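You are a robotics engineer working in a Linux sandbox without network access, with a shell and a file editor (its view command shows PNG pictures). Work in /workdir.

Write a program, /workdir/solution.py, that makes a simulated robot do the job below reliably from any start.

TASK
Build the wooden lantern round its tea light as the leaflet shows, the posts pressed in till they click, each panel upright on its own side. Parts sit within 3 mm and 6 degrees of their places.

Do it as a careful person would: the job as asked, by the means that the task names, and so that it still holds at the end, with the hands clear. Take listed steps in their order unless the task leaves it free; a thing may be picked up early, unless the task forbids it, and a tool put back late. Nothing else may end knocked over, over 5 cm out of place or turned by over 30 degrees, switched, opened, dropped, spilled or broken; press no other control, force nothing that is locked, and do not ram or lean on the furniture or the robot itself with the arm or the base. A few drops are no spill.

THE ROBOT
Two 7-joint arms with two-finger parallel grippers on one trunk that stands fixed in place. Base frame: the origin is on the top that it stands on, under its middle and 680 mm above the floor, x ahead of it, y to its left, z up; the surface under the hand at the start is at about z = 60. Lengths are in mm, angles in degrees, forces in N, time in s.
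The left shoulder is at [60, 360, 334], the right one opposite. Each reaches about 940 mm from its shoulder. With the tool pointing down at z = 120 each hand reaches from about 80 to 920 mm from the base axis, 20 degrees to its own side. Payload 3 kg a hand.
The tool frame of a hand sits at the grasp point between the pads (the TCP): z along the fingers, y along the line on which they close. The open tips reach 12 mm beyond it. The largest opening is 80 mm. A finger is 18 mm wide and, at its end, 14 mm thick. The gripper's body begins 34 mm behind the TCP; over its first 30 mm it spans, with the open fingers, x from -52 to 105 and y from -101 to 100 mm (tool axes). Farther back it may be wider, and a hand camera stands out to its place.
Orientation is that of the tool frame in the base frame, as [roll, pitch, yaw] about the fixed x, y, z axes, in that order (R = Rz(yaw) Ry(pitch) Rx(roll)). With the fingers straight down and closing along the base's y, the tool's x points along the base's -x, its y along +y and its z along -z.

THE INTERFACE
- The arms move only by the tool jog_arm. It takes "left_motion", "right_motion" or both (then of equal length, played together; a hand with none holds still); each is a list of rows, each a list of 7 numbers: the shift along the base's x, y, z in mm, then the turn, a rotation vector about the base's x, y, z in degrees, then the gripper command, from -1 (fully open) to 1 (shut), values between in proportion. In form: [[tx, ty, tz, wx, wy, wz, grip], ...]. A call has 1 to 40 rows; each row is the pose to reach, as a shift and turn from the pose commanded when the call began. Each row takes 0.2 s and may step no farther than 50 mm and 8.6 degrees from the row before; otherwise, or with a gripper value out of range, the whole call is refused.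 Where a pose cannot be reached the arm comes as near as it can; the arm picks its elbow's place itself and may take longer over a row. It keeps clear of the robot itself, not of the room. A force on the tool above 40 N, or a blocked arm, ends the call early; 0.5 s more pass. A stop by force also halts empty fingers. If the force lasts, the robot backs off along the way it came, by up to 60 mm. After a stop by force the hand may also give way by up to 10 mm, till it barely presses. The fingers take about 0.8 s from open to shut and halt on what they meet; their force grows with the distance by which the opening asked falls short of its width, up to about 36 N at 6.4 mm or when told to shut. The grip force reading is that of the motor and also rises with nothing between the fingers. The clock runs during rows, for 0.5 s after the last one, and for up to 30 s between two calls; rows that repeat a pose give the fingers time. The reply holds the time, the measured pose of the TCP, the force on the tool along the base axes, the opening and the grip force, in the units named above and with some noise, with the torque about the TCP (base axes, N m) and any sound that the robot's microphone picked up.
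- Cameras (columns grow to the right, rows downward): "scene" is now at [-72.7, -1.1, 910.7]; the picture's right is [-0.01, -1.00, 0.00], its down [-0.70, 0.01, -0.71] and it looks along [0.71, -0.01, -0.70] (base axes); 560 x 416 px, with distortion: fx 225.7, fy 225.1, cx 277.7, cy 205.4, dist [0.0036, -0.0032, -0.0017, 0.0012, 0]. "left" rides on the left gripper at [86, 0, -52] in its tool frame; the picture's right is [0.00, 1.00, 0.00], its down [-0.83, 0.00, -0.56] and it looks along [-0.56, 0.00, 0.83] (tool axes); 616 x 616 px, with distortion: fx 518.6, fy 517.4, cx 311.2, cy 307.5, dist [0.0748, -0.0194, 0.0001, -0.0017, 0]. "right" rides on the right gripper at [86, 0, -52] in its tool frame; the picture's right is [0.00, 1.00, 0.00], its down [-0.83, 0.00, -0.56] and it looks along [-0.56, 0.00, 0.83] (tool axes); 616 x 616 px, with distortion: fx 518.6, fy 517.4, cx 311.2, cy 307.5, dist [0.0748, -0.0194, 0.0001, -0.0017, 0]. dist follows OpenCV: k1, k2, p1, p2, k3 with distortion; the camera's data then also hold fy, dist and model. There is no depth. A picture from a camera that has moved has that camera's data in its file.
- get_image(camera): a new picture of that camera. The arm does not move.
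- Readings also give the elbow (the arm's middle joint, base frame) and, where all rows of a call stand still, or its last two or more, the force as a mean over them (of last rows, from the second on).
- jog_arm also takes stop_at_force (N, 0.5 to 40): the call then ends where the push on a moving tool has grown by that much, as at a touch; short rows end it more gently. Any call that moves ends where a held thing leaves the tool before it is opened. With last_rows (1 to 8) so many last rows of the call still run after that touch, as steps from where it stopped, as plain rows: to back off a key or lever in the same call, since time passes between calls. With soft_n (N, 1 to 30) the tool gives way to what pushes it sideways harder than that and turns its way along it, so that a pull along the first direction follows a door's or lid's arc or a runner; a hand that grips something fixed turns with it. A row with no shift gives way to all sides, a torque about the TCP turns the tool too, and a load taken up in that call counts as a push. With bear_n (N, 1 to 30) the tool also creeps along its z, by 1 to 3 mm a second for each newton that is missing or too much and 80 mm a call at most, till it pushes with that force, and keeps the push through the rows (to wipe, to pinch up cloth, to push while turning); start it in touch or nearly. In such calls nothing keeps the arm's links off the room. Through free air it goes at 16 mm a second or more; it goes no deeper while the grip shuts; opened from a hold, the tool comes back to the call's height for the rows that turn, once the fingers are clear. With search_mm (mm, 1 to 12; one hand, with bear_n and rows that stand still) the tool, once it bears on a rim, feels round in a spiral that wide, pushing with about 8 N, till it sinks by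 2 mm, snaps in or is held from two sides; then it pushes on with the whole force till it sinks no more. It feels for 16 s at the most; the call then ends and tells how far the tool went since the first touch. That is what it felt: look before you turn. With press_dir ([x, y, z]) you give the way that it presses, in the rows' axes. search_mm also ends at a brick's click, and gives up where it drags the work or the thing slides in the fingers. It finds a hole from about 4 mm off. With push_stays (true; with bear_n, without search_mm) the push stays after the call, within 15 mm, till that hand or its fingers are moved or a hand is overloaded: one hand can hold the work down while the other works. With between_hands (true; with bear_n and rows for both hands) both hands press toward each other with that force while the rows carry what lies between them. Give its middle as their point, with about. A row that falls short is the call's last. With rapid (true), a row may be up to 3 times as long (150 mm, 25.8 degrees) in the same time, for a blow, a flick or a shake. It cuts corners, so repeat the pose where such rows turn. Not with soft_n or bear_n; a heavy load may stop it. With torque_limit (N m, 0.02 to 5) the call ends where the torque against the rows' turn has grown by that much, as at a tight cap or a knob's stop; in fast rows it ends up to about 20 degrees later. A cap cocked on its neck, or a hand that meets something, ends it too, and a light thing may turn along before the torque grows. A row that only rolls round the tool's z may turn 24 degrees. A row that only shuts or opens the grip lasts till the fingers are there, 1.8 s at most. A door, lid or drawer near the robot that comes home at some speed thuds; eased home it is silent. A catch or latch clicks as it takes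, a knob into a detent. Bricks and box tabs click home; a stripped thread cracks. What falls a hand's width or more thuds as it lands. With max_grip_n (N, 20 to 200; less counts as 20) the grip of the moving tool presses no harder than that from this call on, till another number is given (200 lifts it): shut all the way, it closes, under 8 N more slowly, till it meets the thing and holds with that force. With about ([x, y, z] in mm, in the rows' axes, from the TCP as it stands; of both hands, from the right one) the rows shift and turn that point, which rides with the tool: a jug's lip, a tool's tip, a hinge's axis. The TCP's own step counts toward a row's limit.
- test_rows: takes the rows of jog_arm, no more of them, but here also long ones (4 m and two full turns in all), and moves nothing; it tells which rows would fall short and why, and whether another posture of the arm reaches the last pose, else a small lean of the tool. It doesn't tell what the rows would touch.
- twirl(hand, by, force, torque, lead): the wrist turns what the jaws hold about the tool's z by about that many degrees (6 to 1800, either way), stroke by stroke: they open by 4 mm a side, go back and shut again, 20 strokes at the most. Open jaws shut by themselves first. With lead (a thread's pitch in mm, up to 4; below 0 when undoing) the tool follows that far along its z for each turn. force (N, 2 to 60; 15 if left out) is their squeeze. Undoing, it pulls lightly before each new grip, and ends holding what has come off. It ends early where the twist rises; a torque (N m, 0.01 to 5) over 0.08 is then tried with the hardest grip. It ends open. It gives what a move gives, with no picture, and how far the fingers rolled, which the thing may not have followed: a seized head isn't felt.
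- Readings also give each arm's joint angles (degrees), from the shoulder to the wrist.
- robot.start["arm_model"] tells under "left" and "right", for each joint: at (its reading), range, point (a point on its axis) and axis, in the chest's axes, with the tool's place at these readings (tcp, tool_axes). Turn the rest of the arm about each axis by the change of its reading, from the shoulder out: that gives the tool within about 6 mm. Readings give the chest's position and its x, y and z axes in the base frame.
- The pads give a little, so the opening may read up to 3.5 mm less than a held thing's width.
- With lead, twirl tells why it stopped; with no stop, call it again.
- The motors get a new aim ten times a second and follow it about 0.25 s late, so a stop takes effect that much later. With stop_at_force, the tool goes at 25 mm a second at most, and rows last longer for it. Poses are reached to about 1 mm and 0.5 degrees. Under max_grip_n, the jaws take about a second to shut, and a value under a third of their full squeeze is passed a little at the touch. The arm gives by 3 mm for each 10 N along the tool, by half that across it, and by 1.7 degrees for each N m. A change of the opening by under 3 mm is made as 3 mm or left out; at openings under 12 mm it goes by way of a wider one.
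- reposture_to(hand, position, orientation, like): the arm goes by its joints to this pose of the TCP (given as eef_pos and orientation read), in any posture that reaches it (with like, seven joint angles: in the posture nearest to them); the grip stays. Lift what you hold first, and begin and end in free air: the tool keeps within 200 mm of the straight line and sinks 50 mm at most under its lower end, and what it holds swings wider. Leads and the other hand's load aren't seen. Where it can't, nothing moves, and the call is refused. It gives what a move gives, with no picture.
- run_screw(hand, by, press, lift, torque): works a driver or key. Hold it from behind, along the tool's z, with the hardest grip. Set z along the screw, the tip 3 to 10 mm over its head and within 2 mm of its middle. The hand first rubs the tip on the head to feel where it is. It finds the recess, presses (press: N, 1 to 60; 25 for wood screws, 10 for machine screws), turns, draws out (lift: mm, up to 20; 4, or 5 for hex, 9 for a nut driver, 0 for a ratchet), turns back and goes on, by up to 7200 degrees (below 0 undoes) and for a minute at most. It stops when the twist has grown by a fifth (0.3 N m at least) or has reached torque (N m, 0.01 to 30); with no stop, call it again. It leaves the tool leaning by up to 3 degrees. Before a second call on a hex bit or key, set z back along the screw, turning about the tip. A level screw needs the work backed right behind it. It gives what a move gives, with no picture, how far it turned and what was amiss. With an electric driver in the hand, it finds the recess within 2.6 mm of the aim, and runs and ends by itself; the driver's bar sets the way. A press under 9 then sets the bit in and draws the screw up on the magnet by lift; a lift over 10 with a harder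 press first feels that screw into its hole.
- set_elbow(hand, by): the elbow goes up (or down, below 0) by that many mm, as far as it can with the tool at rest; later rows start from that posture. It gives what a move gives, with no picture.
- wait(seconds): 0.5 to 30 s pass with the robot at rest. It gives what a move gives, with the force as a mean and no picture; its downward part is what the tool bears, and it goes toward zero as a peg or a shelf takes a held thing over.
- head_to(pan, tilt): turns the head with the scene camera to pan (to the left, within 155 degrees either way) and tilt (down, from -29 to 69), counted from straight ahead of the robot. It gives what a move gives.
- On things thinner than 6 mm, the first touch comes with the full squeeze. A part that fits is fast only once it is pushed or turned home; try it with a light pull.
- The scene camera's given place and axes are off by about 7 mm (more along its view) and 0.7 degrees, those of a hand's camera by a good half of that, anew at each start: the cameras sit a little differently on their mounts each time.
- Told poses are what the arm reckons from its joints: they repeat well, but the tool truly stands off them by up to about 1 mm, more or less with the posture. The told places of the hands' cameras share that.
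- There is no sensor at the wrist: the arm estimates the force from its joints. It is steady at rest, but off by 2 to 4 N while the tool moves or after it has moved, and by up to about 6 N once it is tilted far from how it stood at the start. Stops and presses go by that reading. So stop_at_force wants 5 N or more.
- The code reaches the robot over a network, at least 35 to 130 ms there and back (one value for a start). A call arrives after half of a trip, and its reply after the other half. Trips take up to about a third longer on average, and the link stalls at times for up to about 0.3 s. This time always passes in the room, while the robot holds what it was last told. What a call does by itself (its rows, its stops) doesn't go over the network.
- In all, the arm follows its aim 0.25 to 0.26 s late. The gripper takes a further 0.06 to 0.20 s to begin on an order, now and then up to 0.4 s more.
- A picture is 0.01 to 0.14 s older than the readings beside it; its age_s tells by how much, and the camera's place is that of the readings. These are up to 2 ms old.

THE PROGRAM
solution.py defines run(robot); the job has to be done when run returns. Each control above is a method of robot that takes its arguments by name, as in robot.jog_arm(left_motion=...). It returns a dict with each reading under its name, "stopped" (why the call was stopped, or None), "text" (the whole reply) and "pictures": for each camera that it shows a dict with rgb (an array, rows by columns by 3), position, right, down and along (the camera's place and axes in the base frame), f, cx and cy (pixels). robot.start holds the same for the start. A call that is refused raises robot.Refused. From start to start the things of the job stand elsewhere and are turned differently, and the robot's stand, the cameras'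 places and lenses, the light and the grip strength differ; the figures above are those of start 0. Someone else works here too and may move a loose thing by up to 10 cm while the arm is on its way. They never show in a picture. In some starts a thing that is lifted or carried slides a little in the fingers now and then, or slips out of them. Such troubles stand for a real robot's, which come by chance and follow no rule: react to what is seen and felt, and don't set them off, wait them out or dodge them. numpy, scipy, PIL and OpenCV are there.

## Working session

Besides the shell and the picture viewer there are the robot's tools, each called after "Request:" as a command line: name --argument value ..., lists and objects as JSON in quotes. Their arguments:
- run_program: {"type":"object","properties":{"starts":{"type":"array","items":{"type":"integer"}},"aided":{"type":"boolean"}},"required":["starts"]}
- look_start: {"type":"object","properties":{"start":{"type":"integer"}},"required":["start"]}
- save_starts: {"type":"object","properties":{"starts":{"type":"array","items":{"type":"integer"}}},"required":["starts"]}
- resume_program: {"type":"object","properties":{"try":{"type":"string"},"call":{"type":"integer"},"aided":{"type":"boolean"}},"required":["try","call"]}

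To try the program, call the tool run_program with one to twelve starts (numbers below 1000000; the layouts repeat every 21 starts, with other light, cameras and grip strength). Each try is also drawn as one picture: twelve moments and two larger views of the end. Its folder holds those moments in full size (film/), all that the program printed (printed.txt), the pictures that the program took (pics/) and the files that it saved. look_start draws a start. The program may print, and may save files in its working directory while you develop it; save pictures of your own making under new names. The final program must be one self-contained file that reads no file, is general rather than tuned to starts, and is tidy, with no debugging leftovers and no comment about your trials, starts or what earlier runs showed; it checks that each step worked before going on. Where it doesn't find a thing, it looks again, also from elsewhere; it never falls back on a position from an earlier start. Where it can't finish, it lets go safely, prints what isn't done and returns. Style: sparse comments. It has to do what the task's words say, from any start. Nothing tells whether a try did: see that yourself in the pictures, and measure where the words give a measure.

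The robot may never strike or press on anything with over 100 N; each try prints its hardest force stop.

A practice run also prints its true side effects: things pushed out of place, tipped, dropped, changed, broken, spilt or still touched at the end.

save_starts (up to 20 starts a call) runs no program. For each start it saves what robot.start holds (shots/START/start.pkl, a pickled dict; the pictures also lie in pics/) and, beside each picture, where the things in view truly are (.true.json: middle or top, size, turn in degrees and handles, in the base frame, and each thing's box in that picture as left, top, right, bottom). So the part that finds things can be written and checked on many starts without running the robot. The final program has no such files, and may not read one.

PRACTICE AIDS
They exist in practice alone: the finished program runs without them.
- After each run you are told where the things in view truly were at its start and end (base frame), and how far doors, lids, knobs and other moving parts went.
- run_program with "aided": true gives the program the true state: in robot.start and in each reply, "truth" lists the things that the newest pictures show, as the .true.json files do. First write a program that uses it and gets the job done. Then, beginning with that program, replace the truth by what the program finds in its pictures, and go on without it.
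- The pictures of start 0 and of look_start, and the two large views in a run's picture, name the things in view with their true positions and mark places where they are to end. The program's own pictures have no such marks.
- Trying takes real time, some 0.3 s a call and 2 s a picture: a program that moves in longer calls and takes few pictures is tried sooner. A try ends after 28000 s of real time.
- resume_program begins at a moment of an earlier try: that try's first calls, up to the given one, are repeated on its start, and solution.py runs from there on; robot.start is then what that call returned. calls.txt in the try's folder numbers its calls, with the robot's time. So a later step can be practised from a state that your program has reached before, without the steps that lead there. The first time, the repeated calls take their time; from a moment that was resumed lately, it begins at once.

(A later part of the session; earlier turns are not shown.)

Request:
run_program --starts '[0,2,15,17,20,1,3,4,5,6,8,9]' --aided true

```text
start 0: the program ran to its end; ended at 21 s after 17 calls; force stops 0; side effects: none; picture: runs/007_start0/film.png
truly, at the start (base frame, mm): lantern base middle [876.0, 58.0, 66.0], turned 86.0 degrees; battery tea light middle [664.0, -14.0, 78.0], turned 26.0 degrees; fir panel middle [622.0, 153.0, 109.0], turned 96.0 degrees; house panel middle [612.0, 257.0, 109.0], turned 96.0 degrees; star panel middle [663.0, -257.0, 109.0], turned 111.0 degrees; heart panel middle [625.0, -160.0, 109.0], turned 111.0 degrees; lantern roof middle [841.0, 255.0, 77.0], turned -40.0 degrees; corner post middle [838.0, -247.0, 118.0], turned 93.0 degrees; corner post middle [778.0, -250.0, 118.0], turned 93.0 degrees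; corner post middle [835.0, -187.0, 118.0], turned 93.0 degrees; corner post middle [775.0, -190.0, 118.0], turned 93.0 degrees; leaflet middle [506.0, -650.0, 193.0], turned 90.0 degrees; foiled travel journal middle [485.0, -940.0, 67.0], turned 94.0 degrees; leaflet middle [456.0, -40.0, 193.0], turned 93.0 degrees; panel holder middle [617.0, 205.0, 71.0], turned 96.0 degrees; letter a type middle [683.0, -590.0, 72.0], turned 99.0 degrees
truly, at the end (base frame, mm): lantern base middle [876.0, 58.0, 66.0], turned 86.0 degrees; battery tea light middle [664.0, -14.0, 78.0], turned 26.0 degrees; fir panel middle [622.0, 153.0, 109.0], turned 96.0 degrees; house panel middle [612.0, 257.0, 109.0], turned 96.0 degrees; star panel middle [663.0, -257.0, 109.0], turned 111.0 degrees; heart panel middle [625.0, -160.0, 109.0], turned 111.0 degrees; lantern roof middle [841.0, 255.0, 77.0], turned -40.0 degrees; corner post middle [838.0, -247.0, 118.0], turned 93.0 degrees; corner post middle [778.0, -250.0, 118.0], turned 93.0 degrees; corner post middle [835.0, -187.0, 118.0], turned 93.0 degrees; corner post middle [775.0, -190.0, 118.0], turned 93.0 degrees; leaflet middle [506.0, -650.0, 193.0], turned 90.0 degrees
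right 3.9 [-35.1 -23.3  -0.  121.    0.   82.3 -35.1] [-35.1, -23.3, 0.1, 121.0, 0.0, 82.3, -35.1] [ 0.3  0.   0.2 -0.1 -0.   0. ] None
left 5.7 [17.9 16.  -0.8 76.2  3.2 97.3 17.2] [17.3, 15.9, -0.1, 76.3, 2.9, 97.2, 17.3] [-0.2  0.1  0.4 -0.  -0.1 -0.1] None
left 7.0 [ 20.8  10.6  -3.7  80.3  11.9 121.5  20.3] [16.6, 10.6, 1.3, 80.3, 11.2, 121.3, 21.0] [ 0.2  0.1 -0.2  0.1  0.   0. ] None
left 9.1 [ 36.6 -28.9  -6.7 125.3  12.6 109.   32.9] [35.9, -28.8, -6.2, 125.2, 12.8, 109.3, 32.9] [-0.7  0.3  0.3  0.1  0.2  0.2] None
left 11.9 [-35.  -23.4  -0.  121.2  -0.   82.2 -35.1] [-34.8, -23.3, -0.4, 121.1, 0.0, 82.3, -35.0] [-0.2  0.8 -0.5 -0.1 -0.1  0.1] None
right 14.3 [17.8 16.1 -0.8 76.1  3.2 97.4 17.2] [16.3, 16.2, 1.2, 76.0, 2.5, 97.4, 17.7] [ 0.3  0.7 -0.4 -0.2  0.   0. ] None
right 15.6 [ 20.8  10.7  -3.7  80.1  11.9 121.5  20.3] [15.4, 10.4, 2.6, 80.5, 11.1, 121.2, 20.9] [-0.6  0.   0.4  0.1 -0.2  0.1] None
right 17.7 [ 36.6 -28.8  -6.7 125.2  12.6 109.1  32.9] [36.0, -28.8, -6.2, 125.3, 12.8, 109.2, 32.8] [-0.3 -0.3 -0.1 -0.1  0.1 -0.1] None
right 20.5 [-35.1 -23.3  -0.  121.    0.   82.3 -35.1] [-34.9, -23.2, -0.2, 121.0, 0.0, 82.4, -35.3] [ 0.3 -0.4 -0.4  0.1  0.1  0.2] None

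start 2: the program ran to its end; ended at 22 s after 17 calls; force stops 0; side effects: none; picture: runs/007_start2/film.png
truly, at the start (base frame, mm): lantern base middle [776.0, 89.0, 66.0], turned -64.0 degrees; battery tea light middle [641.0, 2.0, 78.0], turned -134.0 degrees; fir panel middle [624.0, 174.0, 109.0], turned 98.0 degrees; house panel middle [610.0, 278.0, 109.0], turned 98.0 degrees; star panel middle [601.0, -218.0, 109.0], turned 87.0 degrees; heart panel middle [607.0, -114.0, 109.0], turned 87.0 degrees; lantern roof middle [832.0, 257.0, 77.0], turned -157.0 degrees; corner post middle [802.0, -242.0, 118.0], turned 103.0 degrees; corner post middle [744.0, -255.0, 118.0], turned 103.0 degrees; corner post middle [789.0, -183.0, 118.0], turned 103.0 degrees; corner post middle [730.0, -197.0, 118.0], turned 103.0 degrees; panel holder middle [604.0, -166.0, 71.0], turned 87.0 degrees; panel holder middle [617.0, 226.0, 71.0], turned 98.0 degrees; letter t type middle [695.0, -410.0, 72.0], turned 83.0 degrees; leaflet middle [436.0, 10.0, 193.0], turned 90.0 degrees; post holder middle [766.0, -219.0, 71.0], turned 103.0 degrees
truly, at the end (base frame, mm): lantern base middle [776.0, 89.0, 66.0], turned -64.0 degrees; battery tea light middle [641.0, 2.0, 78.0], turned -134.0 degrees; fir panel middle [624.0, 174.0, 109.0], turned 98.0 degrees; house panel middle [610.0, 278.0, 109.0], turned 98.0 degrees; star panel middle [601.0, -218.0, 109.0], turned 87.0 degrees; heart panel middle [607.0, -114.0, 109.0], turned 87.0 degrees; lantern roof middle [832.0, 257.0, 77.0], turned -157.0 degrees; corner post middle [802.0, -242.0, 118.0], turned 103.0 degrees; corner post middle [744.0, -255.0, 118.0], turned 103.0 degrees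; corner post middle [789.0, -183.0, 118.0], turned 103.0 degrees; corner post middle [730.0, -197.0, 118.0], turned 103.0 degrees; leaflet middle [506.0, -650.0, 193.0], turned 90.0 degrees
right 4.4 [-35.1 -23.4   0.  121.1  -0.   82.3 -35.1] [-35.0, -23.2, 0.1, 120.9, 0.0, 82.3, -35.0] [ 1.   0.   0.2 -0.   0.1 -0. ] None
left 5.8 [17.9 16.  -0.8 76.2  3.2 97.3 17.2] [17.6, 15.9, -0.6, 76.5, 3.3, 97.0, 17.3] [ 0.  -0.2 -0.4 -0.2 -0.1  0.1] None
left 7.2 [ 20.8  10.6  -3.7  80.3  11.9 121.4  20.3] [16.9, 10.4, 0.8, 80.5, 11.5, 121.2, 21.0] [-0.4 -0.3  0.1 -0.1 -0.1  0.2] None
left 9.2 [ 36.6 -28.9  -6.7 125.3  12.6 109.   32.9] [36.1, -28.7, -6.4, 125.2, 12.7, 109.2, 32.8] [0.1 0.3 0.  0.1 0.2 0.1] None
left 12.1 [-35.1 -23.4  -0.  121.1   0.   82.3 -35.1] [-35.4, -23.4, 0.2, 121.1, 0.2, 82.2, -35.2] [-0.1  0.6  0.1 -0.1 -0.1  0.1] None
right 15.1 [17.9 16.1 -0.8 76.1  3.1 97.4 17.2] [16.9, 15.9, 0.3, 76.3, 2.8, 97.2, 17.3] [-0.1 -1.   0.8 -0.  -0.2 -0. ] None
right 16.4 [ 20.8  10.6  -3.7  80.2  11.8 121.5  20.3] [16.1, 10.5, 1.7, 80.3, 11.2, 121.3, 20.9] [ 0.2 -1.2 -0.2  0.   0.   0. ] None
right 19.3 [ 36.6 -28.8  -6.7 125.3  12.6 109.   32.9] [36.0, -28.6, -6.3, 125.2, 12.7, 109.2, 32.5] [ 0.6 -0.4 -0.1 -0.   0.2  0.2] None
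right 22.1 [-35.1 -23.4   0.  121.1  -0.   82.3 -35.1] [-35.0, -23.3, -0.1, 121.0, 0.1, 82.3, -35.0] [-0.3 -0.6  0.2  0.1 -0.1 -0.1] None

start 15: the program ran to its end; ended at 22 s after 17 calls; force stops 0; side effects: none; picture: runs/007_start15/film.png
truly, at the start (base frame, mm): lantern base middle [859.0, -31.0, 66.0], turned 79.0 degrees; battery tea light middle [725.0, -9.0, 78.0], turned -178.0 degrees; fir panel middle [638.0, 79.0, 109.0], turned 95.0 degrees; house panel middle [628.0, 182.0, 109.0], turned 95.0 degrees; star panel middle [669.0, -223.0, 109.0], turned 105.0 degrees; heart panel middle [642.0, -122.0, 109.0], turned 105.0 degrees; lantern roof middle [814.0, 223.0, 77.0], turned 179.0 degrees; corner post middle [844.0, -232.0, 118.0], turned 91.0 degrees; corner post middle [784.0, -234.0, 118.0], turned 91.0 degrees; corner post middle [842.0, -172.0, 118.0], turned 91.0 degrees; corner post middle [782.0, -174.0, 118.0], turned 91.0 degrees; panel holder middle [633.0, 131.0, 71.0], turned 95.0 degrees; panel holder middle [656.0, -172.0, 71.0], turned 105.0 degrees; letter t type middle [695.0, -410.0, 72.0], turned 83.0 degrees; leaflet middle [461.0, 8.0, 193.0], turned 89.0 degrees; brass heart middle [683.0, -470.0, 72.0], turned 94.0 degrees
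truly, at the end (base frame, mm): lantern base middle [859.0, -31.0, 66.0], turned 79.0 degrees; battery tea light middle [725.0, -9.0, 78.0], turned -178.0 degrees; fir panel middle [638.0, 79.0, 109.0], turned 95.0 degrees; house panel middle [628.0, 182.0, 109.0], turned 95.0 degrees; star panel middle [669.0, -223.0, 109.0], turned 105.0 degrees; heart panel middle [642.0, -122.0, 109.0], turned 105.0 degrees; lantern roof middle [814.0, 223.0, 77.0], turned 179.0 degrees; corner post middle [844.0, -232.0, 118.0], turned 91.0 degrees; corner post middle [784.0, -234.0, 118.0], turned 91.0 degrees; corner post middle [842.0, -172.0, 118.0], turned 91.0 degrees; corner post middle [782.0, -174.0, 118.0], turned 91.0 degrees; leaflet middle [506.0, -650.0, 193.0], turned 90.0 degrees
right 4.4 [-3.500e+01 -2.340e+01  0.000e+00  1.211e+02 -1.000e-01  8.230e+01
 -3.510e+01] [-34.9, -23.3, -0.1, 121.1, -0.1, 82.3, -35.0] [ 0.2  0.  -0.3  0.   0.1 -0. ] None
left 5.4 [17.8 16.1 -0.8 76.1  3.2 97.3 17.2] [17.3, 15.9, -0.1, 76.4, 2.9, 97.0, 17.4] [-0.1 -0.4  0.3 -0.  -0.3  0. ] None
left 6.8 [ 20.8  10.6  -3.7  80.2  11.9 121.5  20.3] [16.5, 10.2, 1.3, 80.7, 11.1, 121.0, 21.0] [-0.5  0.4  0.   0.1 -0.4  0. ] None
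left 8.9 [ 36.6 -28.8  -6.7 125.3  12.6 109.   32.9] [36.1, -28.7, -6.3, 125.1, 12.8, 109.2, 32.9] [ 0.1 -0.1 -0.1  0.2  0.2  0.2] None
left 11.7 [-35.1 -23.4   0.  121.1   0.   82.3 -35.1] [-35.1, -23.2, 0.1, 120.9, -0.1, 82.4, -35.2] [ 0.3  0.2  0.3  0.1  0.2 -0.2] None
right 14.7 [17.9 16.1 -0.8 76.1  3.1 97.4 17.2] [17.1, 15.8, 0.1, 76.5, 3.1, 97.1, 17.3] [-0.3 -0.7  0.   0.1 -0.1 -0.1] None
right 16.1 [ 20.9  10.7  -3.7  80.1  11.8 121.6  20.3] [16.3, 10.6, 1.4, 80.3, 11.2, 121.3, 20.9] [ 0.3 -0.7 -0.3 -0.1  0.  -0. ] None
right 19.0 [ 36.6 -28.8  -6.7 125.3  12.6 109.1  32.9] [36.0, -28.6, -6.2, 125.1, 12.8, 109.3, 32.9] [-0.2  0.3  0.1 -0.3  0.3 -0.1] None
right 21.8 [-3.500e+01 -2.340e+01  0.000e+00  1.211e+02 -1.000e-01  8.230e+01
 -3.510e+01] [-34.9, -23.3, -0.3, 121.1, 0.2, 82.2, -35.3] [ 0.2 -0.5 -0.5  0.2 -0.2  0.1] None

start 17: the program ran to its end; ended at 24 s after 17 calls; force stops 0; side effects: none; picture: runs/007_start17/film.png
truly, at the start (base frame, mm): lantern base middle [856.0, 55.0, 66.0], turned 142.0 degrees; battery tea light middle [644.0, 31.0, 78.0], turned 56.0 degrees; fir panel middle [631.0, 144.0, 109.0], turned 86.0 degrees; house panel middle [638.0, 248.0, 109.0], turned 86.0 degrees; star panel middle [632.0, -233.0, 109.0], turned 91.0 degrees; heart panel middle [630.0, -129.0, 109.0], turned 91.0 degrees; lantern roof middle [835.0, 289.0, 77.0], turned -99.0 degrees; corner post middle [787.0, -173.0, 118.0], turned 106.0 degrees; corner post middle [730.0, -191.0, 118.0], turned 106.0 degrees; corner post middle [770.0, -116.0, 118.0], turned 106.0 degrees; corner post middle [713.0, -133.0, 118.0], turned 106.0 degrees; panel holder middle [634.0, 196.0, 71.0], turned 86.0 degrees; panel holder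 middle [631.0, -181.0, 71.0], turned 91.0 degrees; leaflet middle [469.0, 12.0, 193.0], turned 93.0 degrees; post holder middle [750.0, -153.0, 71.0], turned 106.0 degrees; letter t type middle [695.0, -410.0, 72.0], turned 83.0 degrees
truly, at the end (base frame, mm): lantern base middle [856.0, 55.0, 66.0], turned 142.0 degrees; battery tea light middle [644.0, 31.0, 78.0], turned 56.0 degrees; fir panel middle [631.0, 144.0, 109.0], turned 86.0 degrees; house panel middle [638.0, 248.0, 109.0], turned 86.0 degrees; star panel middle [632.0, -233.0, 109.0], turned 91.0 degrees; heart panel middle [630.0, -129.0, 109.0], turned 91.0 degrees; lantern roof middle [835.0, 289.0, 77.0], turned -99.0 degrees; corner post middle [787.0, -173.0, 118.0], turned 106.0 degrees; corner post middle [730.0, -191.0, 118.0], turned 106.0 degrees; corner post middle [770.0, -116.0, 118.0], turned 106.0 degrees; corner post middle [713.0, -133.0, 118.0], turned 106.0 degrees; leaflet middle [506.0, -650.0, 193.0], turned 90.0 degrees
right 4.6 [-35.1 -23.4  -0.  121.1   0.   82.3 -35.1] [-34.8, -23.4, -0.2, 121.2, -0.3, 82.2, -34.6] [ 0.1  0.  -0.1 -0.2  0.  -0.3] None
left 6.7 [17.9 16.1 -0.8 76.1  3.2 97.4 17.2] [16.3, 15.9, 1.1, 76.4, 2.9, 97.1, 17.5] [-0.6 -0.6  0.  -0.2  0.   0. ] None
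left 8.1 [ 20.8  10.6  -3.7  80.2  11.9 121.5  20.3] [15.6, 10.6, 2.3, 80.3, 11.1, 121.3, 21.1] [-0.   0.2 -0.1  0.1  0.  -0.1] None
left 10.2 [ 36.6 -28.8  -6.7 125.3  12.6 109.1  32.9] [36.3, -28.9, -6.4, 125.4, 12.8, 109.0, 32.9] [-0.5  0.  -0.5 -0.   0.1  0.1] None
left 13.2 [-35.  -23.4   0.  121.1  -0.   82.3 -35.1] [-34.7, -23.3, -0.3, 121.0, 0.0, 82.3, -34.9] [ 0.2  0.2  0.2 -0.1 -0.1  0.1] None
right 16.2 [17.9 16.  -0.8 76.2  3.2 97.3 17.2] [15.7, 16.1, 1.8, 76.2, 2.6, 97.5, 17.4] [-0.5 -1.1 -0.1 -0.   0.2  0.2] None
right 18.5 [ 20.8  10.6  -3.7  80.2  11.9 121.5  20.3] [19.7, 10.6, -2.5, 80.3, 11.9, 121.4, 20.3] [0.1 0.1 0.  0.2 0.1 0. ] None
right 20.6 [ 36.6 -28.9  -6.7 125.3  12.6 109.   32.9] [35.9, -28.9, -6.1, 125.3, 12.8, 109.0, 32.8] [-0.4  0.3 -0.3 -0.1  0.  -0.1] None
right 23.5 [-35.1 -23.4  -0.  121.1   0.   82.3 -35.1] [-34.9, -23.4, -0.2, 121.2, -0.1, 82.2, -34.8] [-0.2  0.2 -0.6  0.  -0.  -0.2] None

start 20: the program ran to its end; ended at 22 s after 17 calls; force stops 0; side effects: none; picture: runs/007_start20/film.png
truly, at the start (base frame, mm): lantern base middle [851.0, -40.0, 66.0], turned 44.0 degrees; battery tea light middle [815.0, 112.0, 78.0], turned -16.0 degrees; fir panel middle [635.0, 216.0, 109.0], turned 101.0 degrees; house panel middle [615.0, 318.0, 109.0], turned 101.0 degrees; star panel middle [602.0, -190.0, 109.0], turned 89.0 degrees; heart panel middle [604.0, -86.0, 109.0], turned 89.0 degrees; lantern roof middle [831.0, 254.0, 77.0], turned 157.0 degrees; corner post middle [782.0, -239.0, 118.0], turned 86.0 degrees; corner post middle [722.0, -235.0, 118.0], turned 86.0 degrees; corner post middle [787.0, -179.0, 118.0], turned 86.0 degrees; corner post middle [727.0, -175.0, 118.0], turned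 86.0 degrees; leaflet middle [506.0, -650.0, 193.0], turned 90.0 degrees; leaflet middle [448.0, 30.0, 193.0], turned 93.0 degrees; panel holder middle [625.0, 267.0, 71.0], turned 101.0 degrees; foiled travel journal middle [485.0, -940.0, 67.0], turned 94.0 degrees; panel holder middle [603.0, -138.0, 71.0], turned 89.0 degrees
truly, at the end (base frame, mm): lantern base middle [851.0, -40.0, 66.0], turned 44.0 degrees; battery tea light middle [815.0, 112.0, 78.0], turned -16.0 degrees; fir panel middle [635.0, 216.0, 109.0], turned 101.0 degrees; house panel middle [615.0, 318.0, 109.0], turned 101.0 degrees; star panel middle [602.0, -190.0, 109.0], turned 89.0 degrees; heart panel middle [604.0, -86.0, 109.0], turned 89.0 degrees; lantern roof middle [831.0, 254.0, 77.0], turned 157.0 degrees; corner post middle [782.0, -239.0, 118.0], turned 86.0 degrees; corner post middle [722.0, -235.0, 118.0], turned 86.0 degrees; corner post middle [787.0, -179.0, 118.0], turned 86.0 degrees; corner post middle [727.0, -175.0, 118.0], turned 86.0 degrees; leaflet middle [506.0, -650.0, 193.0], turned 90.0 degrees
right 3.0 [-35.1 -23.4  -0.  121.1   0.   82.3 -35. ] [-36.9, -23.3, 1.5, 121.1, 0.6, 82.3, -35.7] [ 0.2  0.  -0.3 -0.  -0.   0.1] None
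left 4.7 [17.9 16.1 -0.8 76.2  3.2 97.3 17.2] [17.1, 16.1, 0.2, 76.1, 2.9, 97.3, 17.4] [ 0.5 -0.4 -0.2 -0.   0.   0. ] None
left 6.2 [ 20.8  10.6  -3.7  80.2  11.9 121.5  20.3] [16.3, 10.5, 1.6, 80.4, 11.2, 121.2, 21.1] [-0.3 -0.3 -0.4  0.2 -0.1  0.1] None
left 8.5 [ 36.6 -28.9  -6.7 125.3  12.6 109.   32.9] [36.1, -28.7, -6.3, 125.2, 12.8, 109.2, 32.7] [ 0.2  0.1 -0.2  0.1  0.2  0. ] None
left 11.4 [-35.1 -23.4  -0.  121.1  -0.   82.3 -35.1] [-34.9, -23.3, -0.2, 121.0, 0.1, 82.3, -35.2] [ 0.1  0.3  0.1 -0.2 -0.1 -0.1] None
right 14.5 [17.8 16.1 -0.8 76.2  3.2 97.3 17.2] [16.3, 16.0, 1.0, 76.3, 2.8, 97.4, 17.3] [-0.4 -1.2 -0.1 -0.   0.1  0.1] None
right 16.8 [ 20.8  10.6  -3.7  80.2  11.9 121.5  20.3] [15.7, 10.8, 2.3, 80.1, 11.0, 121.3, 21.0] [ 0.8  0.2 -0.3 -0.2 -0.1  0.1] None
right 19.0 [ 36.6 -28.9  -6.7 125.3  12.6 109.   32.9] [36.3, -28.7, -6.4, 125.2, 12.7, 109.3, 32.8] [-0.3  0.  -0.3 -0.2  0.2  0. ] None
right 22.0 [-35.1 -23.4  -0.  121.1   0.   82.3 -35. ] [-34.8, -23.4, -0.3, 121.2, 0.0, 82.1, -35.1] [-0.1 -0.3 -0.3  0.  -0.1  0.1] None

start 1: the program ran to its end; ended at 21 s after 17 calls; force stops 0; side effects: none; picture: runs/007_start1/film.png
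truly, at the start (base frame, mm): lantern base middle [176.0, -39.0, 6.0], turned 126.0 degrees; battery tea light middle [409.0, -81.0, 18.0], turned -34.0 degrees; fir panel middle [457.0, -185.0, 49.0], turned -95.0 degrees; house panel middle [447.0, -289.0, 49.0], turned -95.0 degrees; star panel middle [380.0, 178.0, 49.0], turned -74.0 degrees; heart panel middle [409.0, 78.0, 49.0], turned -74.0 degrees; lantern roof middle [228.0, -218.0, 17.0], turned -103.0 degrees; corner post middle [177.0, 159.0, 58.0], turned -68.0 degrees; corner post middle [233.0, 182.0, 58.0], turned -68.0 degrees; corner post middle [200.0, 104.0, 58.0], turned -68.0 degrees; corner post middle [255.0, 126.0, 58.0], turned -68.0 degrees; leaflet middle [614.0, -60.0, 133.0], turned -90.0 degrees; panel holder middle [452.0, -237.0, 11.0], turned -95.0 degrees; panel holder middle [394.0, 128.0, 11.0], turned -74.0 degrees; letter t type middle [355.0, 360.0, 12.0], turned -97.0 degrees; brass heart middle [367.0, 420.0, 12.0], turned -86.0 degrees
truly, at the end (base frame, mm): lantern base middle [176.0, -39.0, 6.0], turned 126.0 degrees; battery tea light middle [409.0, -81.0, 18.0], turned -34.0 degrees; fir panel middle [457.0, -185.0, 49.0], turned -95.0 degrees; house panel middle [447.0, -289.0, 49.0], turned -95.0 degrees; star panel middle [380.0, 178.0, 49.0], turned -74.0 degrees; heart panel middle [409.0, 78.0, 49.0], turned -74.0 degrees; lantern roof middle [228.0, -218.0, 17.0], turned -103.0 degrees; corner post middle [177.0, 159.0, 58.0], turned -68.0 degrees; corner post middle [233.0, 182.0, 58.0], turned -68.0 degrees; corner post middle [200.0, 104.0, 58.0], turned -68.0 degrees; corner post middle [255.0, 126.0, 58.0], turned -68.0 degrees; leaflet middle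 [544.0, 600.0, 133.0], turned -90.0 degrees
right 4.4 [-35.  -23.3   0.  121.    0.   82.3 -35.1] [-35.0, -23.3, 0.2, 121.1, -0.1, 82.2, -34.8] [ 1.3  1.2 -0.2 -0.2  0.  -0. ] None
left 5.7 [17.8 16.  -0.8 76.3  3.2 97.2 17.2] [18.0, 16.1, -1.0, 76.1, 3.3, 97.3, 17.2] [ 0.1 -0.3  0.  -0.1 -0.   0. ] None
left 7.1 [ 20.8  10.5  -3.7  80.3  11.9 121.4  20.3] [17.3, 10.3, 0.5, 80.5, 11.2, 121.0, 20.9] [-0.1  0.1  0.1  0.1 -0.4  0. ] None
left 9.2 [ 36.6 -28.9  -6.7 125.3  12.6 109.   32.9] [36.1, -28.7, -6.4, 125.1, 12.8, 109.3, 32.9] [0.1 0.5 0.3 0.2 0.2 0.2] None
left 11.9 [-3.510e+01 -2.340e+01 -0.000e+00  1.212e+02  1.000e-01  8.220e+01
 -3.510e+01] [-35.1, -23.4, 0.0, 121.1, 0.2, 82.3, -35.3] [-0.1  0.1  0.4 -0.1 -0.1 -0.1] None
right 14.9 [17.9 16.1 -0.8 76.1  3.2 97.3 17.2] [16.9, 16.1, 0.3, 76.1, 3.0, 97.3, 17.5] [ 0.2  0.   0.   0.1 -0.  -0.1] None
right 16.3 [ 20.8  10.7  -3.7  80.1  11.9 121.5  20.3] [16.3, 10.4, 1.6, 80.5, 11.0, 121.2, 21.2] [-0.6 -0.5 -0.2 -0.2 -0.2 -0.1] None
right 18.3 [ 36.6 -28.8  -6.7 125.2  12.6 109.   32.8] [36.1, -28.6, -6.2, 125.1, 12.7, 109.2, 32.7] [-0.2  0.3 -0.4 -0.3  0.2  0.2] None
right 21.1 [-35.  -23.3   0.  121.    0.   82.3 -35.1] [-34.7, -23.2, -0.3, 121.0, -0.1, 82.4, -34.9] [ 0.2 -0.4 -0.5  0.   0.1 -0. ] None

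start 3: the program ran to its end; ended at 22 s after 17 calls; force stops 0; side effects: none; picture: runs/007_start3/film.png
truly, at the start (base frame, mm): lantern base middle [197.0, -19.0, 6.0], turned -132.0 degrees; battery tea light middle [402.0, -55.0, 18.0], turned -21.0 degrees; fir panel middle [423.0, -222.0, 49.0], turned -122.0 degrees; house panel middle [367.0, -310.0, 49.0], turned -122.0 degrees; star panel middle [367.0, 234.0, 49.0], turned -83.0 degrees; heart panel middle [379.0, 131.0, 49.0], turned -83.0 degrees; lantern roof middle [218.0, -228.0, 17.0], turned -103.0 degrees; corner post middle [166.0, 205.0, 58.0], turned -101.0 degrees; corner post middle [225.0, 194.0, 58.0], turned -101.0 degrees; corner post middle [155.0, 146.0, 58.0], turned -101.0 degrees; corner post middle [214.0, 135.0, 58.0], turned -101.0 degrees; panel holder middle [373.0, 183.0, 11.0], turned -83.0 degrees; letter t type middle [355.0, 360.0, 12.0], turned -97.0 degrees; leaflet middle [609.0, -70.0, 133.0], turned -90.0 degrees; brass heart middle [367.0, 420.0, 12.0], turned -86.0 degrees; letter e type middle [255.0, 350.0, 12.0], turned -81.0 degrees
truly, at the end (base frame, mm): lantern base middle [197.0, -19.0, 6.0], turned -132.0 degrees; battery tea light middle [402.0, -55.0, 18.0], turned -21.0 degrees; fir panel middle [423.0, -222.0, 49.0], turned -122.0 degrees; house panel middle [367.0, -310.0, 49.0], turned -122.0 degrees; star panel middle [367.0, 234.0, 49.0], turned -83.0 degrees; heart panel middle [379.0, 131.0, 49.0], turned -83.0 degrees; lantern roof middle [218.0, -228.0, 17.0], turned -103.0 degrees; corner post middle [166.0, 205.0, 58.0], turned -101.0 degrees; corner post middle [225.0, 194.0, 58.0], turned -101.0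 degrees; corner post middle [155.0, 146.0, 58.0], turned -101.0 degrees; corner post middle [214.0, 135.0, 58.0], turned -101.0 degrees; leaflet middle [544.0, 600.0, 133.0], turned -90.0 degrees
right 4.5 [-35.1 -23.4  -0.  121.1   0.   82.2 -35.1] [-34.8, -23.2, -0.1, 120.8, -0.1, 82.6, -35.0] [1.  0.8 0.  0.1 0.3 0.2] None
left 6.6 [17.9 16.1 -0.8 76.2  3.1 97.3 17.2] [17.0, 16.2, 0.3, 76.0, 2.8, 97.4, 17.7] [ 0.2 -0.6 -0.2  0.2  0.   0.2] None
left 8.0 [ 20.8  10.6  -3.7  80.2  11.8 121.5  20.2] [16.3, 10.4, 1.7, 80.6, 10.9, 121.0, 21.0] [-0.4  0.  -0.3  0.2 -0.4 -0.1] None
left 10.2 [ 36.6 -28.9  -6.7 125.2  12.6 109.1  32.8] [36.0, -28.9, -6.3, 125.3, 12.9, 109.2, 32.8] [-0.6  0.5  0.4 -0.1  0.1  0.2] None
left 13.1 [-35.  -23.4  -0.  121.1  -0.   82.2 -35.1] [-35.1, -23.2, 0.0, 120.9, 0.1, 82.5, -35.4] [ 0.2  0.4 -0.1 -0.2  0.1 -0.2] None
right 15.4 [17.8 16.1 -0.8 76.2  3.2 97.3 17.2] [15.7, 16.1, 2.0, 76.2, 2.4, 96.9, 17.7] [ 1.   1.9 -0.6  0.  -0.3  0.1] None
right 16.8 [ 20.8  10.6  -3.7  80.2  11.9 121.5  20.3] [20.4, 10.5, -3.0, 80.3, 11.7, 121.1, 20.7] [ 0.6  1.1  0.1 -0.1 -0.4 -0.1] None
right 19.0 [ 36.6 -28.9  -6.7 125.3  12.6 109.   32.8] [36.2, -28.7, -6.3, 125.2, 12.7, 109.0, 32.8] [ 0.7  0.7 -0.2 -0.1  0.  -0. ] None
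right 21.9 [-35.1 -23.4  -0.  121.1   0.   82.2 -35.1] [-34.7, -23.3, -0.2, 121.1, 0.0, 82.2, -34.8] [ 0.8  0.3 -0.4 -0.  -0.1 -0.1] None

start 4: the program ran to its end; ended at 23 s after 17 calls; force stops 0; side effects: none; picture: runs/007_start4/film.png
truly, at the start (base frame, mm): lantern base middle [253.0, -35.0, 6.0], turned 78.0 degrees; battery tea light middle [445.0, -28.0, 18.0], turned -86.0 degrees; fir panel middle [387.0, -196.0, 49.0], turned -106.0 degrees; house panel middle [358.0, -296.0, 49.0], turned -106.0 degrees; star panel middle [367.0, 225.0, 49.0], turned -78.0 degrees; heart panel middle [389.0, 124.0, 49.0], turned -78.0 degrees; lantern roof middle [182.0, -210.0, 17.0], turned 165.0 degrees; corner post middle [211.0, 183.0, 58.0], turned -82.0 degrees; corner post middle [270.0, 191.0, 58.0], turned -82.0 degrees; corner post middle [219.0, 124.0, 58.0], turned -82.0 degrees; corner post middle [278.0, 132.0, 58.0], turned -82.0 degrees; leaflet middle [594.0, -69.0, 133.0], turned -85.0 degrees; panel holder middle [378.0, 174.0, 11.0], turned -78.0 degrees; letter t type middle [355.0, 360.0, 12.0], turned -97.0 degrees; brass heart middle [367.0, 420.0, 12.0], turned -86.0 degrees; panel holder middle [372.0, -246.0, 11.0], turned -106.0 degrees
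truly, at the end (base frame, mm): lantern base middle [253.0, -35.0, 6.0], turned 78.0 degrees; battery tea light middle [445.0, -28.0, 18.0], turned -86.0 degrees; fir panel middle [387.0, -196.0, 49.0], turned -106.0 degrees; house panel middle [358.0, -296.0, 49.0], turned -106.0 degrees; star panel middle [367.0, 225.0, 49.0], turned -78.0 degrees; heart panel middle [389.0, 124.0, 49.0], turned -78.0 degrees; lantern roof middle [182.0, -210.0, 17.0], turned 165.0 degrees; corner post middle [211.0, 183.0, 58.0], turned -82.0 degrees; corner post middle [270.0, 191.0, 58.0], turned -82.0 degrees; corner post middle [219.0, 124.0, 58.0], turned -82.0 degrees; corner post middle [278.0, 132.0, 58.0], turned -82.0 degrees; leaflet middle [544.0, 600.0, 133.0], turned -90.0 degrees
right 3.9 [-35.1 -23.4  -0.  121.2  -0.   82.3 -35. ] [-34.9, -23.5, -0.2, 121.2, -0.2, 82.3, -34.9] [-1.3 -0.2 -0.4 -0.1  0.1 -0.2] None
left 5.5 [17.9 16.1 -0.8 76.1  3.2 97.4 17.2] [16.7, 15.8, 0.7, 76.6, 2.9, 97.0, 17.5] [-0.5 -0.3  0.2 -0.1 -0.2  0.1] None
left 7.1 [ 20.8  10.7  -3.7  80.1  11.9 121.6  20.3] [15.9, 10.5, 2.0, 80.4, 11.1, 121.2, 21.2] [ 0.2 -0.3 -0.3  0.1 -0.2  0.1] None
left 9.3 [ 36.6 -28.8  -6.7 125.2  12.6 109.1  32.9] [36.1, -28.7, -6.4, 125.2, 12.8, 109.3, 32.9] [ 0.   0.2 -0.1  0.1  0.3  0.2] None
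left 12.3 [-35.1 -23.4   0.  121.1  -0.   82.3 -35.1] [-34.6, -23.3, -0.4, 121.0, -0.2, 82.4, -34.9] [ 0.1  0.4  0.1 -0.   0.1  0.1] None
right 15.3 [17.9 16.  -0.8 76.2  3.2 97.3 17.3] [17.5, 16.0, -0.6, 76.2, 3.3, 97.3, 17.0] [ 0.1 -1.2  0.8  0.2  0.   0.1] None
right 17.6 [ 20.8  10.6  -3.7  80.2  11.9 121.5  20.4] [17.0, 10.6, 0.8, 80.2, 11.1, 121.4, 20.9] [ 0.1  0.   0.2 -0.2 -0.1  0.2] None
right 19.8 [ 36.6 -28.9  -6.7 125.3  12.6 109.   33. ] [36.2, -28.7, -6.4, 125.1, 12.7, 109.2, 32.9] [ 0.   0.   0.  -0.1  0.1 -0.1] None
right 22.8 [-35.1 -23.4  -0.  121.2  -0.   82.3 -35. ] [-34.8, -23.2, -0.2, 120.9, -0.1, 82.4, -34.9] [ 0.6 -0.1  0.   0.   0.1 -0.1] None

start 5: the program ran to its end; ended at 24 s after 17 calls; force stops 0; side effects: none; picture: runs/007_start5/film.png
truly, at the start (base frame, mm): lantern base middle [308.0, -84.0, 6.0], turned 84.0 degrees; battery tea light middle [437.0, -86.0, 18.0], turned 117.0 degrees; fir panel middle [438.0, -237.0, 49.0], turned -102.0 degrees; house panel middle [416.0, -339.0, 49.0], turned -102.0 degrees; star panel middle [450.0, 139.0, 49.0], turned -91.0 degrees; heart panel middle [449.0, 35.0, 49.0], turned -91.0 degrees; lantern roof middle [162.0, -208.0, 17.0], turned 91.0 degrees; corner post middle [261.0, 93.0, 58.0], turned -70.0 degrees; corner post middle [318.0, 113.0, 58.0], turned -70.0 degrees; corner post middle [282.0, 36.0, 58.0], turned -70.0 degrees; corner post middle [339.0, 57.0, 58.0], turned -70.0 degrees; panel holder middle [450.0, 87.0, 11.0], turned -91.0 degrees; panel holder middle [427.0, -288.0, 11.0], turned -102.0 degrees; leaflet middle [604.0, -79.0, 133.0], turned -88.0 degrees; letter t type middle [355.0, 360.0, 12.0], turned -97.0 degrees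; post holder middle [300.0, 75.0, 11.0], turned -70.0 degrees
truly, at the end (base frame, mm): lantern base middle [308.0, -84.0, 6.0], turned 84.0 degrees; battery tea light middle [437.0, -86.0, 18.0], turned 117.0 degrees; fir panel middle [438.0, -237.0, 49.0], turned -102.0 degrees; house panel middle [416.0, -339.0, 49.0], turned -102.0 degrees; star panel middle [450.0, 139.0, 49.0], turned -91.0 degrees; heart panel middle [449.0, 35.0, 49.0], turned -91.0 degrees; lantern roof middle [162.0, -208.0, 17.0], turned 91.0 degrees; corner post middle [261.0, 93.0, 58.0], turned -70.0 degrees; corner post middle [318.0, 113.0, 58.0], turned -70.0 degrees; corner post middle [282.0, 36.0, 58.0], turned -70.0 degrees; corner post middle [339.0, 57.0, 58.0], turned -70.0 degrees; leaflet middle [544.0, 600.0, 133.0], turned -90.0 degrees
right 4.4 [-35.1 -23.4  -0.  121.1  -0.   82.3 -35. ] [-34.8, -23.4, -0.2, 121.1, -0.1, 82.3, -34.8] [ 0.1  0.2 -0.2 -0.   0.  -0.2] None
left 6.1 [17.8 16.1 -0.8 76.2  3.2 97.3 17.2] [17.8, 16.0, -0.7, 76.4, 3.1, 97.1, 17.3] [ 0.  -0.3 -0.4 -0.  -0.1  0. ] None
left 7.6 [ 20.8  10.6  -3.7  80.2  11.9 121.5  20.3] [17.0, 10.5, 0.7, 80.5, 11.3, 121.2, 20.8] [-0.   0.3 -0.7 -0.  -0.1 -0. ] None
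left 9.8 [ 36.6 -28.9  -6.7 125.3  12.6 109.   32.9] [36.1, -28.7, -6.3, 125.1, 12.8, 109.3, 32.9] [-0.3 -0.2  0.2  0.2  0.2  0.2] None
left 12.7 [-35.1 -23.4   0.  121.1   0.   82.3 -35.1] [-34.9, -23.3, -0.3, 121.0, 0.2, 82.4, -35.4] [-0.2  0.5 -0.1 -0.3 -0.1 -0.2] None
right 15.8 [17.9 16.1 -0.8 76.2  3.2 97.3 17.2] [17.1, 15.8, -0.1, 76.6, 3.1, 96.9, 17.3] [ 0.2 -0.9  0.   0.2 -0.2 -0.1] None
right 17.4 [ 20.8  10.6  -3.7  80.2  11.9 121.5  20.3] [16.4, 10.4, 1.3, 80.4, 11.2, 121.3, 20.9] [-0.5 -0.6  0.4  0.  -0.1  0. ] None
right 19.8 [ 36.6 -28.9  -6.7 125.3  12.6 109.   32.9] [36.0, -28.8, -6.2, 125.2, 12.7, 109.3, 32.9] [ 0.  -0.7  0.1 -0.3  0.1 -0.1] None
right 23.5 [-35.1 -23.4  -0.  121.1  -0.   82.3 -35. ] [-34.6, -23.5, -0.3, 121.3, -0.2, 82.1, -34.8] [-0.2  0.3 -0.7  0.  -0.  -0.1] None

start 6: the program ran to its end; ended at 21 s after 17 calls; force stops 0; side effects: none; picture: runs/007_start6/film.png
truly, at the start (base frame, mm): lantern base middle [291.0, -85.0, 6.0], turned -44.0 degrees; battery tea light middle [416.0, -6.0, 18.0], turned -106.0 degrees; fir panel middle [423.0, -249.0, 49.0], turned -94.0 degrees; house panel middle [416.0, -353.0, 49.0], turned -94.0 degrees; star panel middle [341.0, 224.0, 49.0], turned -84.0 degrees; heart panel middle [352.0, 120.0, 49.0], turned -84.0 degrees; lantern roof middle [259.0, -265.0, 17.0], turned -110.0 degrees; corner post middle [131.0, 176.0, 58.0], turned -80.0 degrees; corner post middle [190.0, 186.0, 58.0], turned -80.0 degrees; corner post middle [141.0, 117.0, 58.0], turned -80.0 degrees; corner post middle [200.0, 127.0, 58.0], turned -80.0 degrees; leaflet middle [592.0, -143.0, 133.0], turned -88.0 degrees; panel holder middle [346.0, 172.0, 11.0], turned -84.0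 degrees; panel holder middle [419.0, -301.0, 11.0], turned -94.0 degrees; letter t type middle [355.0, 360.0, 12.0], turned -97.0 degrees; brass heart middle [367.0, 420.0, 12.0], turned -86.0 degrees
truly, at the end (base frame, mm): lantern base middle [291.0, -85.0, 6.0], turned -44.0 degrees; battery tea light middle [416.0, -6.0, 18.0], turned -106.0 degrees; fir panel middle [423.0, -249.0, 49.0], turned -94.0 degrees; house panel middle [416.0, -353.0, 49.0], turned -94.0 degrees; star panel middle [341.0, 224.0, 49.0], turned -84.0 degrees; heart panel middle [352.0, 120.0, 49.0], turned -84.0 degrees; lantern roof middle [259.0, -265.0, 17.0], turned -110.0 degrees; corner post middle [131.0, 176.0, 58.0], turned -80.0 degrees; corner post middle [190.0, 186.0, 58.0], turned -80.0 degrees; corner post middle [141.0, 117.0, 58.0], turned -80.0 degrees; corner post middle [200.0, 127.0, 58.0], turned -80.0 degrees; leaflet middle [544.0, 600.0, 133.0], turned -90.0 degrees
right 4.0 [-35.1 -23.3   0.  121.   -0.   82.3 -35. ] [-35.0, -23.4, -0.1, 121.1, 0.0, 82.2, -35.0] [-0.4 -0.4  0.2 -0.  -0.1 -0.1] None
left 5.7 [17.8 16.1 -0.8 76.1  3.2 97.3 17.1] [16.7, 16.0, 0.6, 76.3, 3.0, 97.2, 17.5] [ 0.2  0.  -0.2 -0.1 -0.   0.1] None
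left 7.2 [ 20.8  10.6  -3.7  80.2  11.9 121.5  20.3] [16.0, 10.2, 2.0, 80.7, 11.1, 120.9, 21.2] [-0.4  0.   0.1  0.1 -0.4  0.1] None
left 9.3 [ 36.6 -28.9  -6.7 125.3  12.6 109.   32.8] [36.0, -28.9, -6.1, 125.3, 12.7, 109.2, 32.6] [-0.9  0.1  0.2  0.1 -0.  -0.1] None
left 12.1 [-35.1 -23.3  -0.  121.1   0.   82.3 -35.1] [-34.9, -23.4, -0.2, 121.2, 0.0, 82.3, -34.9] [-0.5  0.1 -0.6 -0.1 -0.   0.2] None
right 14.6 [17.8 16.2 -0.8 76.   3.2 97.4 17.2] [17.5, 16.1, -0.3, 76.2, 3.1, 97.2, 17.4] [ 0.3  0.8  0.  -0.  -0.1  0. ] None
right 16.0 [ 20.8  10.7  -3.7  80.1  11.9 121.6  20.3] [16.7, 10.3, 1.1, 80.5, 11.3, 121.0, 20.7] [-0.2  0.3  0.3  0.2 -0.3  0.1] None
right 18.1 [ 36.6 -28.8  -6.7 125.2  12.6 109.1  32.9] [36.3, -28.8, -6.4, 125.2, 12.7, 109.2, 32.8] [-0.4 -0.2  0.6 -0.1  0.1  0.1] None
right 21.0 [-35.1 -23.3   0.  121.   -0.   82.3 -35. ] [-34.9, -23.2, -0.3, 121.0, 0.1, 82.4, -35.4] [-0.2 -0.5 -0.2  0.3  0.   0.2] None

start 8: the program ran to its end; ended at 23 s after 17 calls; force stops 0; side effects: none; picture: runs/007_start8/film.png
truly, at the start (base frame, mm): lantern base middle [206.0, -33.0, 6.0], turned -35.0 degrees; battery tea light middle [251.0, -377.0, 18.0], turned 43.0 degrees; fir panel middle [429.0, -195.0, 49.0], turned -90.0 degrees; house panel middle [429.0, -299.0, 49.0], turned -90.0 degrees; star panel middle [415.0, 243.0, 49.0], turned -92.0 degrees; heart panel middle [412.0, 139.0, 49.0], turned -92.0 degrees; lantern roof middle [212.0, -220.0, 17.0], turned 132.0 degrees; corner post middle [250.0, 155.0, 58.0], turned -79.0 degrees; corner post middle [309.0, 166.0, 58.0], turned -79.0 degrees; corner post middle [262.0, 96.0, 58.0], turned -79.0 degrees; corner post middle [321.0, 108.0, 58.0], turned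 -79.0 degrees; panel holder middle [429.0, -247.0, 11.0], turned -90.0 degrees; leaflet middle [591.0, -29.0, 133.0], turned -94.0 degrees; panel holder middle [413.0, 191.0, 11.0], turned -92.0 degrees; letter t type middle [355.0, 360.0, 12.0], turned -97.0 degrees; post holder middle [285.0, 131.0, 11.0], turned -79.0 degrees
truly, at the end (base frame, mm): lantern base middle [206.0, -33.0, 6.0], turned -35.0 degrees; battery tea light middle [251.0, -377.0, 18.0], turned 43.0 degrees; fir panel middle [429.0, -195.0, 49.0], turned -90.0 degrees; house panel middle [429.0, -299.0, 49.0], turned -90.0 degrees; star panel middle [415.0, 243.0, 49.0], turned -92.0 degrees; heart panel middle [412.0, 139.0, 49.0], turned -92.0 degrees; lantern roof middle [212.0, -220.0, 17.0], turned 132.0 degrees; corner post middle [250.0, 155.0, 58.0], turned -79.0 degrees; corner post middle [309.0, 166.0, 58.0], turned -79.0 degrees; corner post middle [262.0, 96.0, 58.0], turned -79.0 degrees; corner post middle [321.0, 108.0, 58.0], turned -79.0 degrees; leaflet middle [544.0, 600.0, 133.0], turned -90.0 degrees
right 4.5 [-35.  -23.4  -0.  121.2   0.   82.2 -35.1] [-35.3, -23.2, 0.4, 120.9, 0.1, 82.4, -35.0] [1.  0.9 0.4 0.  0.1 0. ] None
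left 6.1 [17.8 16.  -0.8 76.2  3.2 97.3 17.2] [17.7, 16.1, -0.5, 76.3, 3.0, 97.1, 17.2] [ 0.3 -0.7 -0.6  0.1 -0.1 -0.1] None
left 7.5 [ 20.8  10.6  -3.7  80.2  11.9 121.5  20.3] [16.9, 10.5, 0.9, 80.2, 11.1, 121.3, 20.9] [ 0.4  0.4  0.2  0.2 -0.2 -0. ] None
left 9.7 [ 36.6 -28.9  -6.7 125.3  12.6 109.   32.9] [36.1, -29.0, -6.4, 125.4, 12.7, 108.9, 32.8] [ 0.1  0.4 -0.1 -0.1 -0.1  0.1] None
left 12.5 [-35.1 -23.4  -0.  121.2  -0.   82.3 -35.1] [-34.6, -23.3, -0.4, 121.0, -0.2, 82.5, -34.8] [-0.7  0.5  0.6 -0.1  0.1  0.2] None
right 15.5 [17.9 16.  -0.8 76.2  3.1 97.2 17.2] [17.8, 16.2, -0.9, 75.9, 3.2, 97.5, 17.1] [ 0.4 -1.2 -0.2  0.   0.1  0. ] None
right 17.6 [ 20.8  10.6  -3.7  80.2  11.8 121.4  20.3] [17.0, 10.6, 0.5, 80.2, 11.6, 121.4, 20.8] [ 0.1 -0.6  0.2  0.2  0.1 -0.2] None
right 19.7 [ 36.6 -28.9  -6.7 125.3  12.6 109.   32.9] [36.0, -28.7, -6.2, 125.2, 12.8, 109.1, 32.9] [-0.2  0.3 -0.3 -0.2  0.1 -0.2] None
right 22.6 [-35.  -23.4  -0.  121.2   0.   82.2 -35.1] [-34.8, -23.2, -0.3, 120.9, -0.1, 82.5, -34.8] [-0.2 -0.5 -0.5  0.1  0.2 -0.2] None

start 9: the program ran to its end; ended at 22 s after 17 calls; force stops 0; side effects: none; picture: runs/007_start9/film.png
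truly, at the start (base frame, mm): lantern base middle [235.0, -38.0, 6.0], turned 94.0 degrees; battery tea light middle [390.0, -72.0, 18.0], turned 71.0 degrees; fir panel middle [435.0, -213.0, 49.0], turned -90.0 degrees; house panel middle [435.0, -317.0, 49.0], turned -90.0 degrees; star panel middle [406.0, 246.0, 49.0], turned -91.0 degrees; heart panel middle [404.0, 142.0, 49.0], turned -91.0 degrees; lantern roof middle [195.0, -225.0, 17.0], turned 81.0 degrees; corner post middle [230.0, 184.0, 58.0], turned -54.0 degrees; corner post middle [278.0, 220.0, 58.0], turned -54.0 degrees; corner post middle [265.0, 136.0, 58.0], turned -54.0 degrees; corner post middle [314.0, 172.0, 58.0], turned -54.0 degrees; leaflet middle [606.0, -181.0, 133.0], turned -89.0 degrees; panel holder middle [405.0, 194.0, 11.0], turned -91.0 degrees; letter t type middle [355.0, 360.0, 12.0], turned -97.0 degrees; panel holder middle [435.0, -265.0, 11.0], turned -90.0 degrees; brass heart middle [367.0, 420.0, 12.0], turned -86.0 degrees
truly, at the end (base frame, mm): lantern base middle [235.0, -38.0, 6.0], turned 94.0 degrees; battery tea light middle [390.0, -72.0, 18.0], turned 71.0 degrees; fir panel middle [435.0, -213.0, 49.0], turned -90.0 degrees; house panel middle [435.0, -317.0, 49.0], turned -90.0 degrees; star panel middle [406.0, 246.0, 49.0], turned -91.0 degrees; heart panel middle [404.0, 142.0, 49.0], turned -91.0 degrees; lantern roof middle [195.0, -225.0, 17.0], turned 81.0 degrees; corner post middle [230.0, 184.0, 58.0], turned -54.0 degrees; corner post middle [278.0, 220.0, 58.0], turned -54.0 degrees; corner post middle [265.0, 136.0, 58.0], turned -54.0 degrees; corner post middle [314.0, 172.0, 58.0], turned -54.0 degrees; leaflet middle [544.0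, 600.0, 133.0], turned -90.0 degrees
right 4.6 [-35.  -23.4   0.  121.1   0.   82.3 -35. ] [-34.5, -23.4, -0.3, 121.2, -0.1, 82.0, -35.0] [ 1.1  0.8 -0.2 -0.1 -0.2  0.2] None
left 6.4 [17.9 16.  -0.8 76.2  3.1 97.3 17.3] [17.6, 16.3, -0.6, 75.9, 3.2, 97.6, 17.3] [ 0.4  0.3 -0.2 -0.   0.2  0.1] None
left 7.9 [ 20.8  10.6  -3.7  80.2  11.8 121.5  20.3] [17.0, 10.3, 0.8, 80.6, 11.3, 121.0, 21.0] [-0.3 -0.1  0.1  0.1 -0.4  0.1] None
left 10.1 [ 36.6 -28.9  -6.7 125.3  12.6 109.1  33. ] [36.5, -28.8, -6.7, 125.3, 12.8, 109.2, 32.7] [-0.5  0.  -0.2 -0.2  0.2 -0.1] None
left 12.9 [-35.1 -23.4  -0.  121.2  -0.   82.2 -35. ] [-34.9, -23.4, -0.2, 121.1, 0.0, 82.3, -34.9] [-0.2  0.2 -0.1 -0.1 -0.   0.2] None
right 15.2 [17.9 16.1 -0.8 76.1  3.2 97.3 17.3] [16.7, 16.1, 0.7, 76.2, 2.9, 97.1, 17.6] [ 0.4  1.4 -0.2  0.1 -0.1 -0.1] None
right 16.7 [ 20.8  10.6  -3.6  80.2  11.9 121.5  20.4] [15.9, 10.7, 2.1, 80.1, 11.0, 121.3, 21.1] [ 0.6  0.7  0.1 -0.2 -0.2  0.1] None
right 18.9 [ 36.6 -28.8  -6.7 125.3  12.6 109.   32.9] [36.1, -28.5, -6.2, 125.1, 12.7, 109.2, 32.8] [ 0.6  0.8 -0.2 -0.2  0.1  0. ] None
right 21.8 [-35.  -23.4   0.  121.1   0.   82.3 -35. ] [-34.7, -23.3, -0.1, 121.0, -0.3, 82.3, -34.8] [ 0.7  0.2 -0.5 -0.1  0.2  0. ] None
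```

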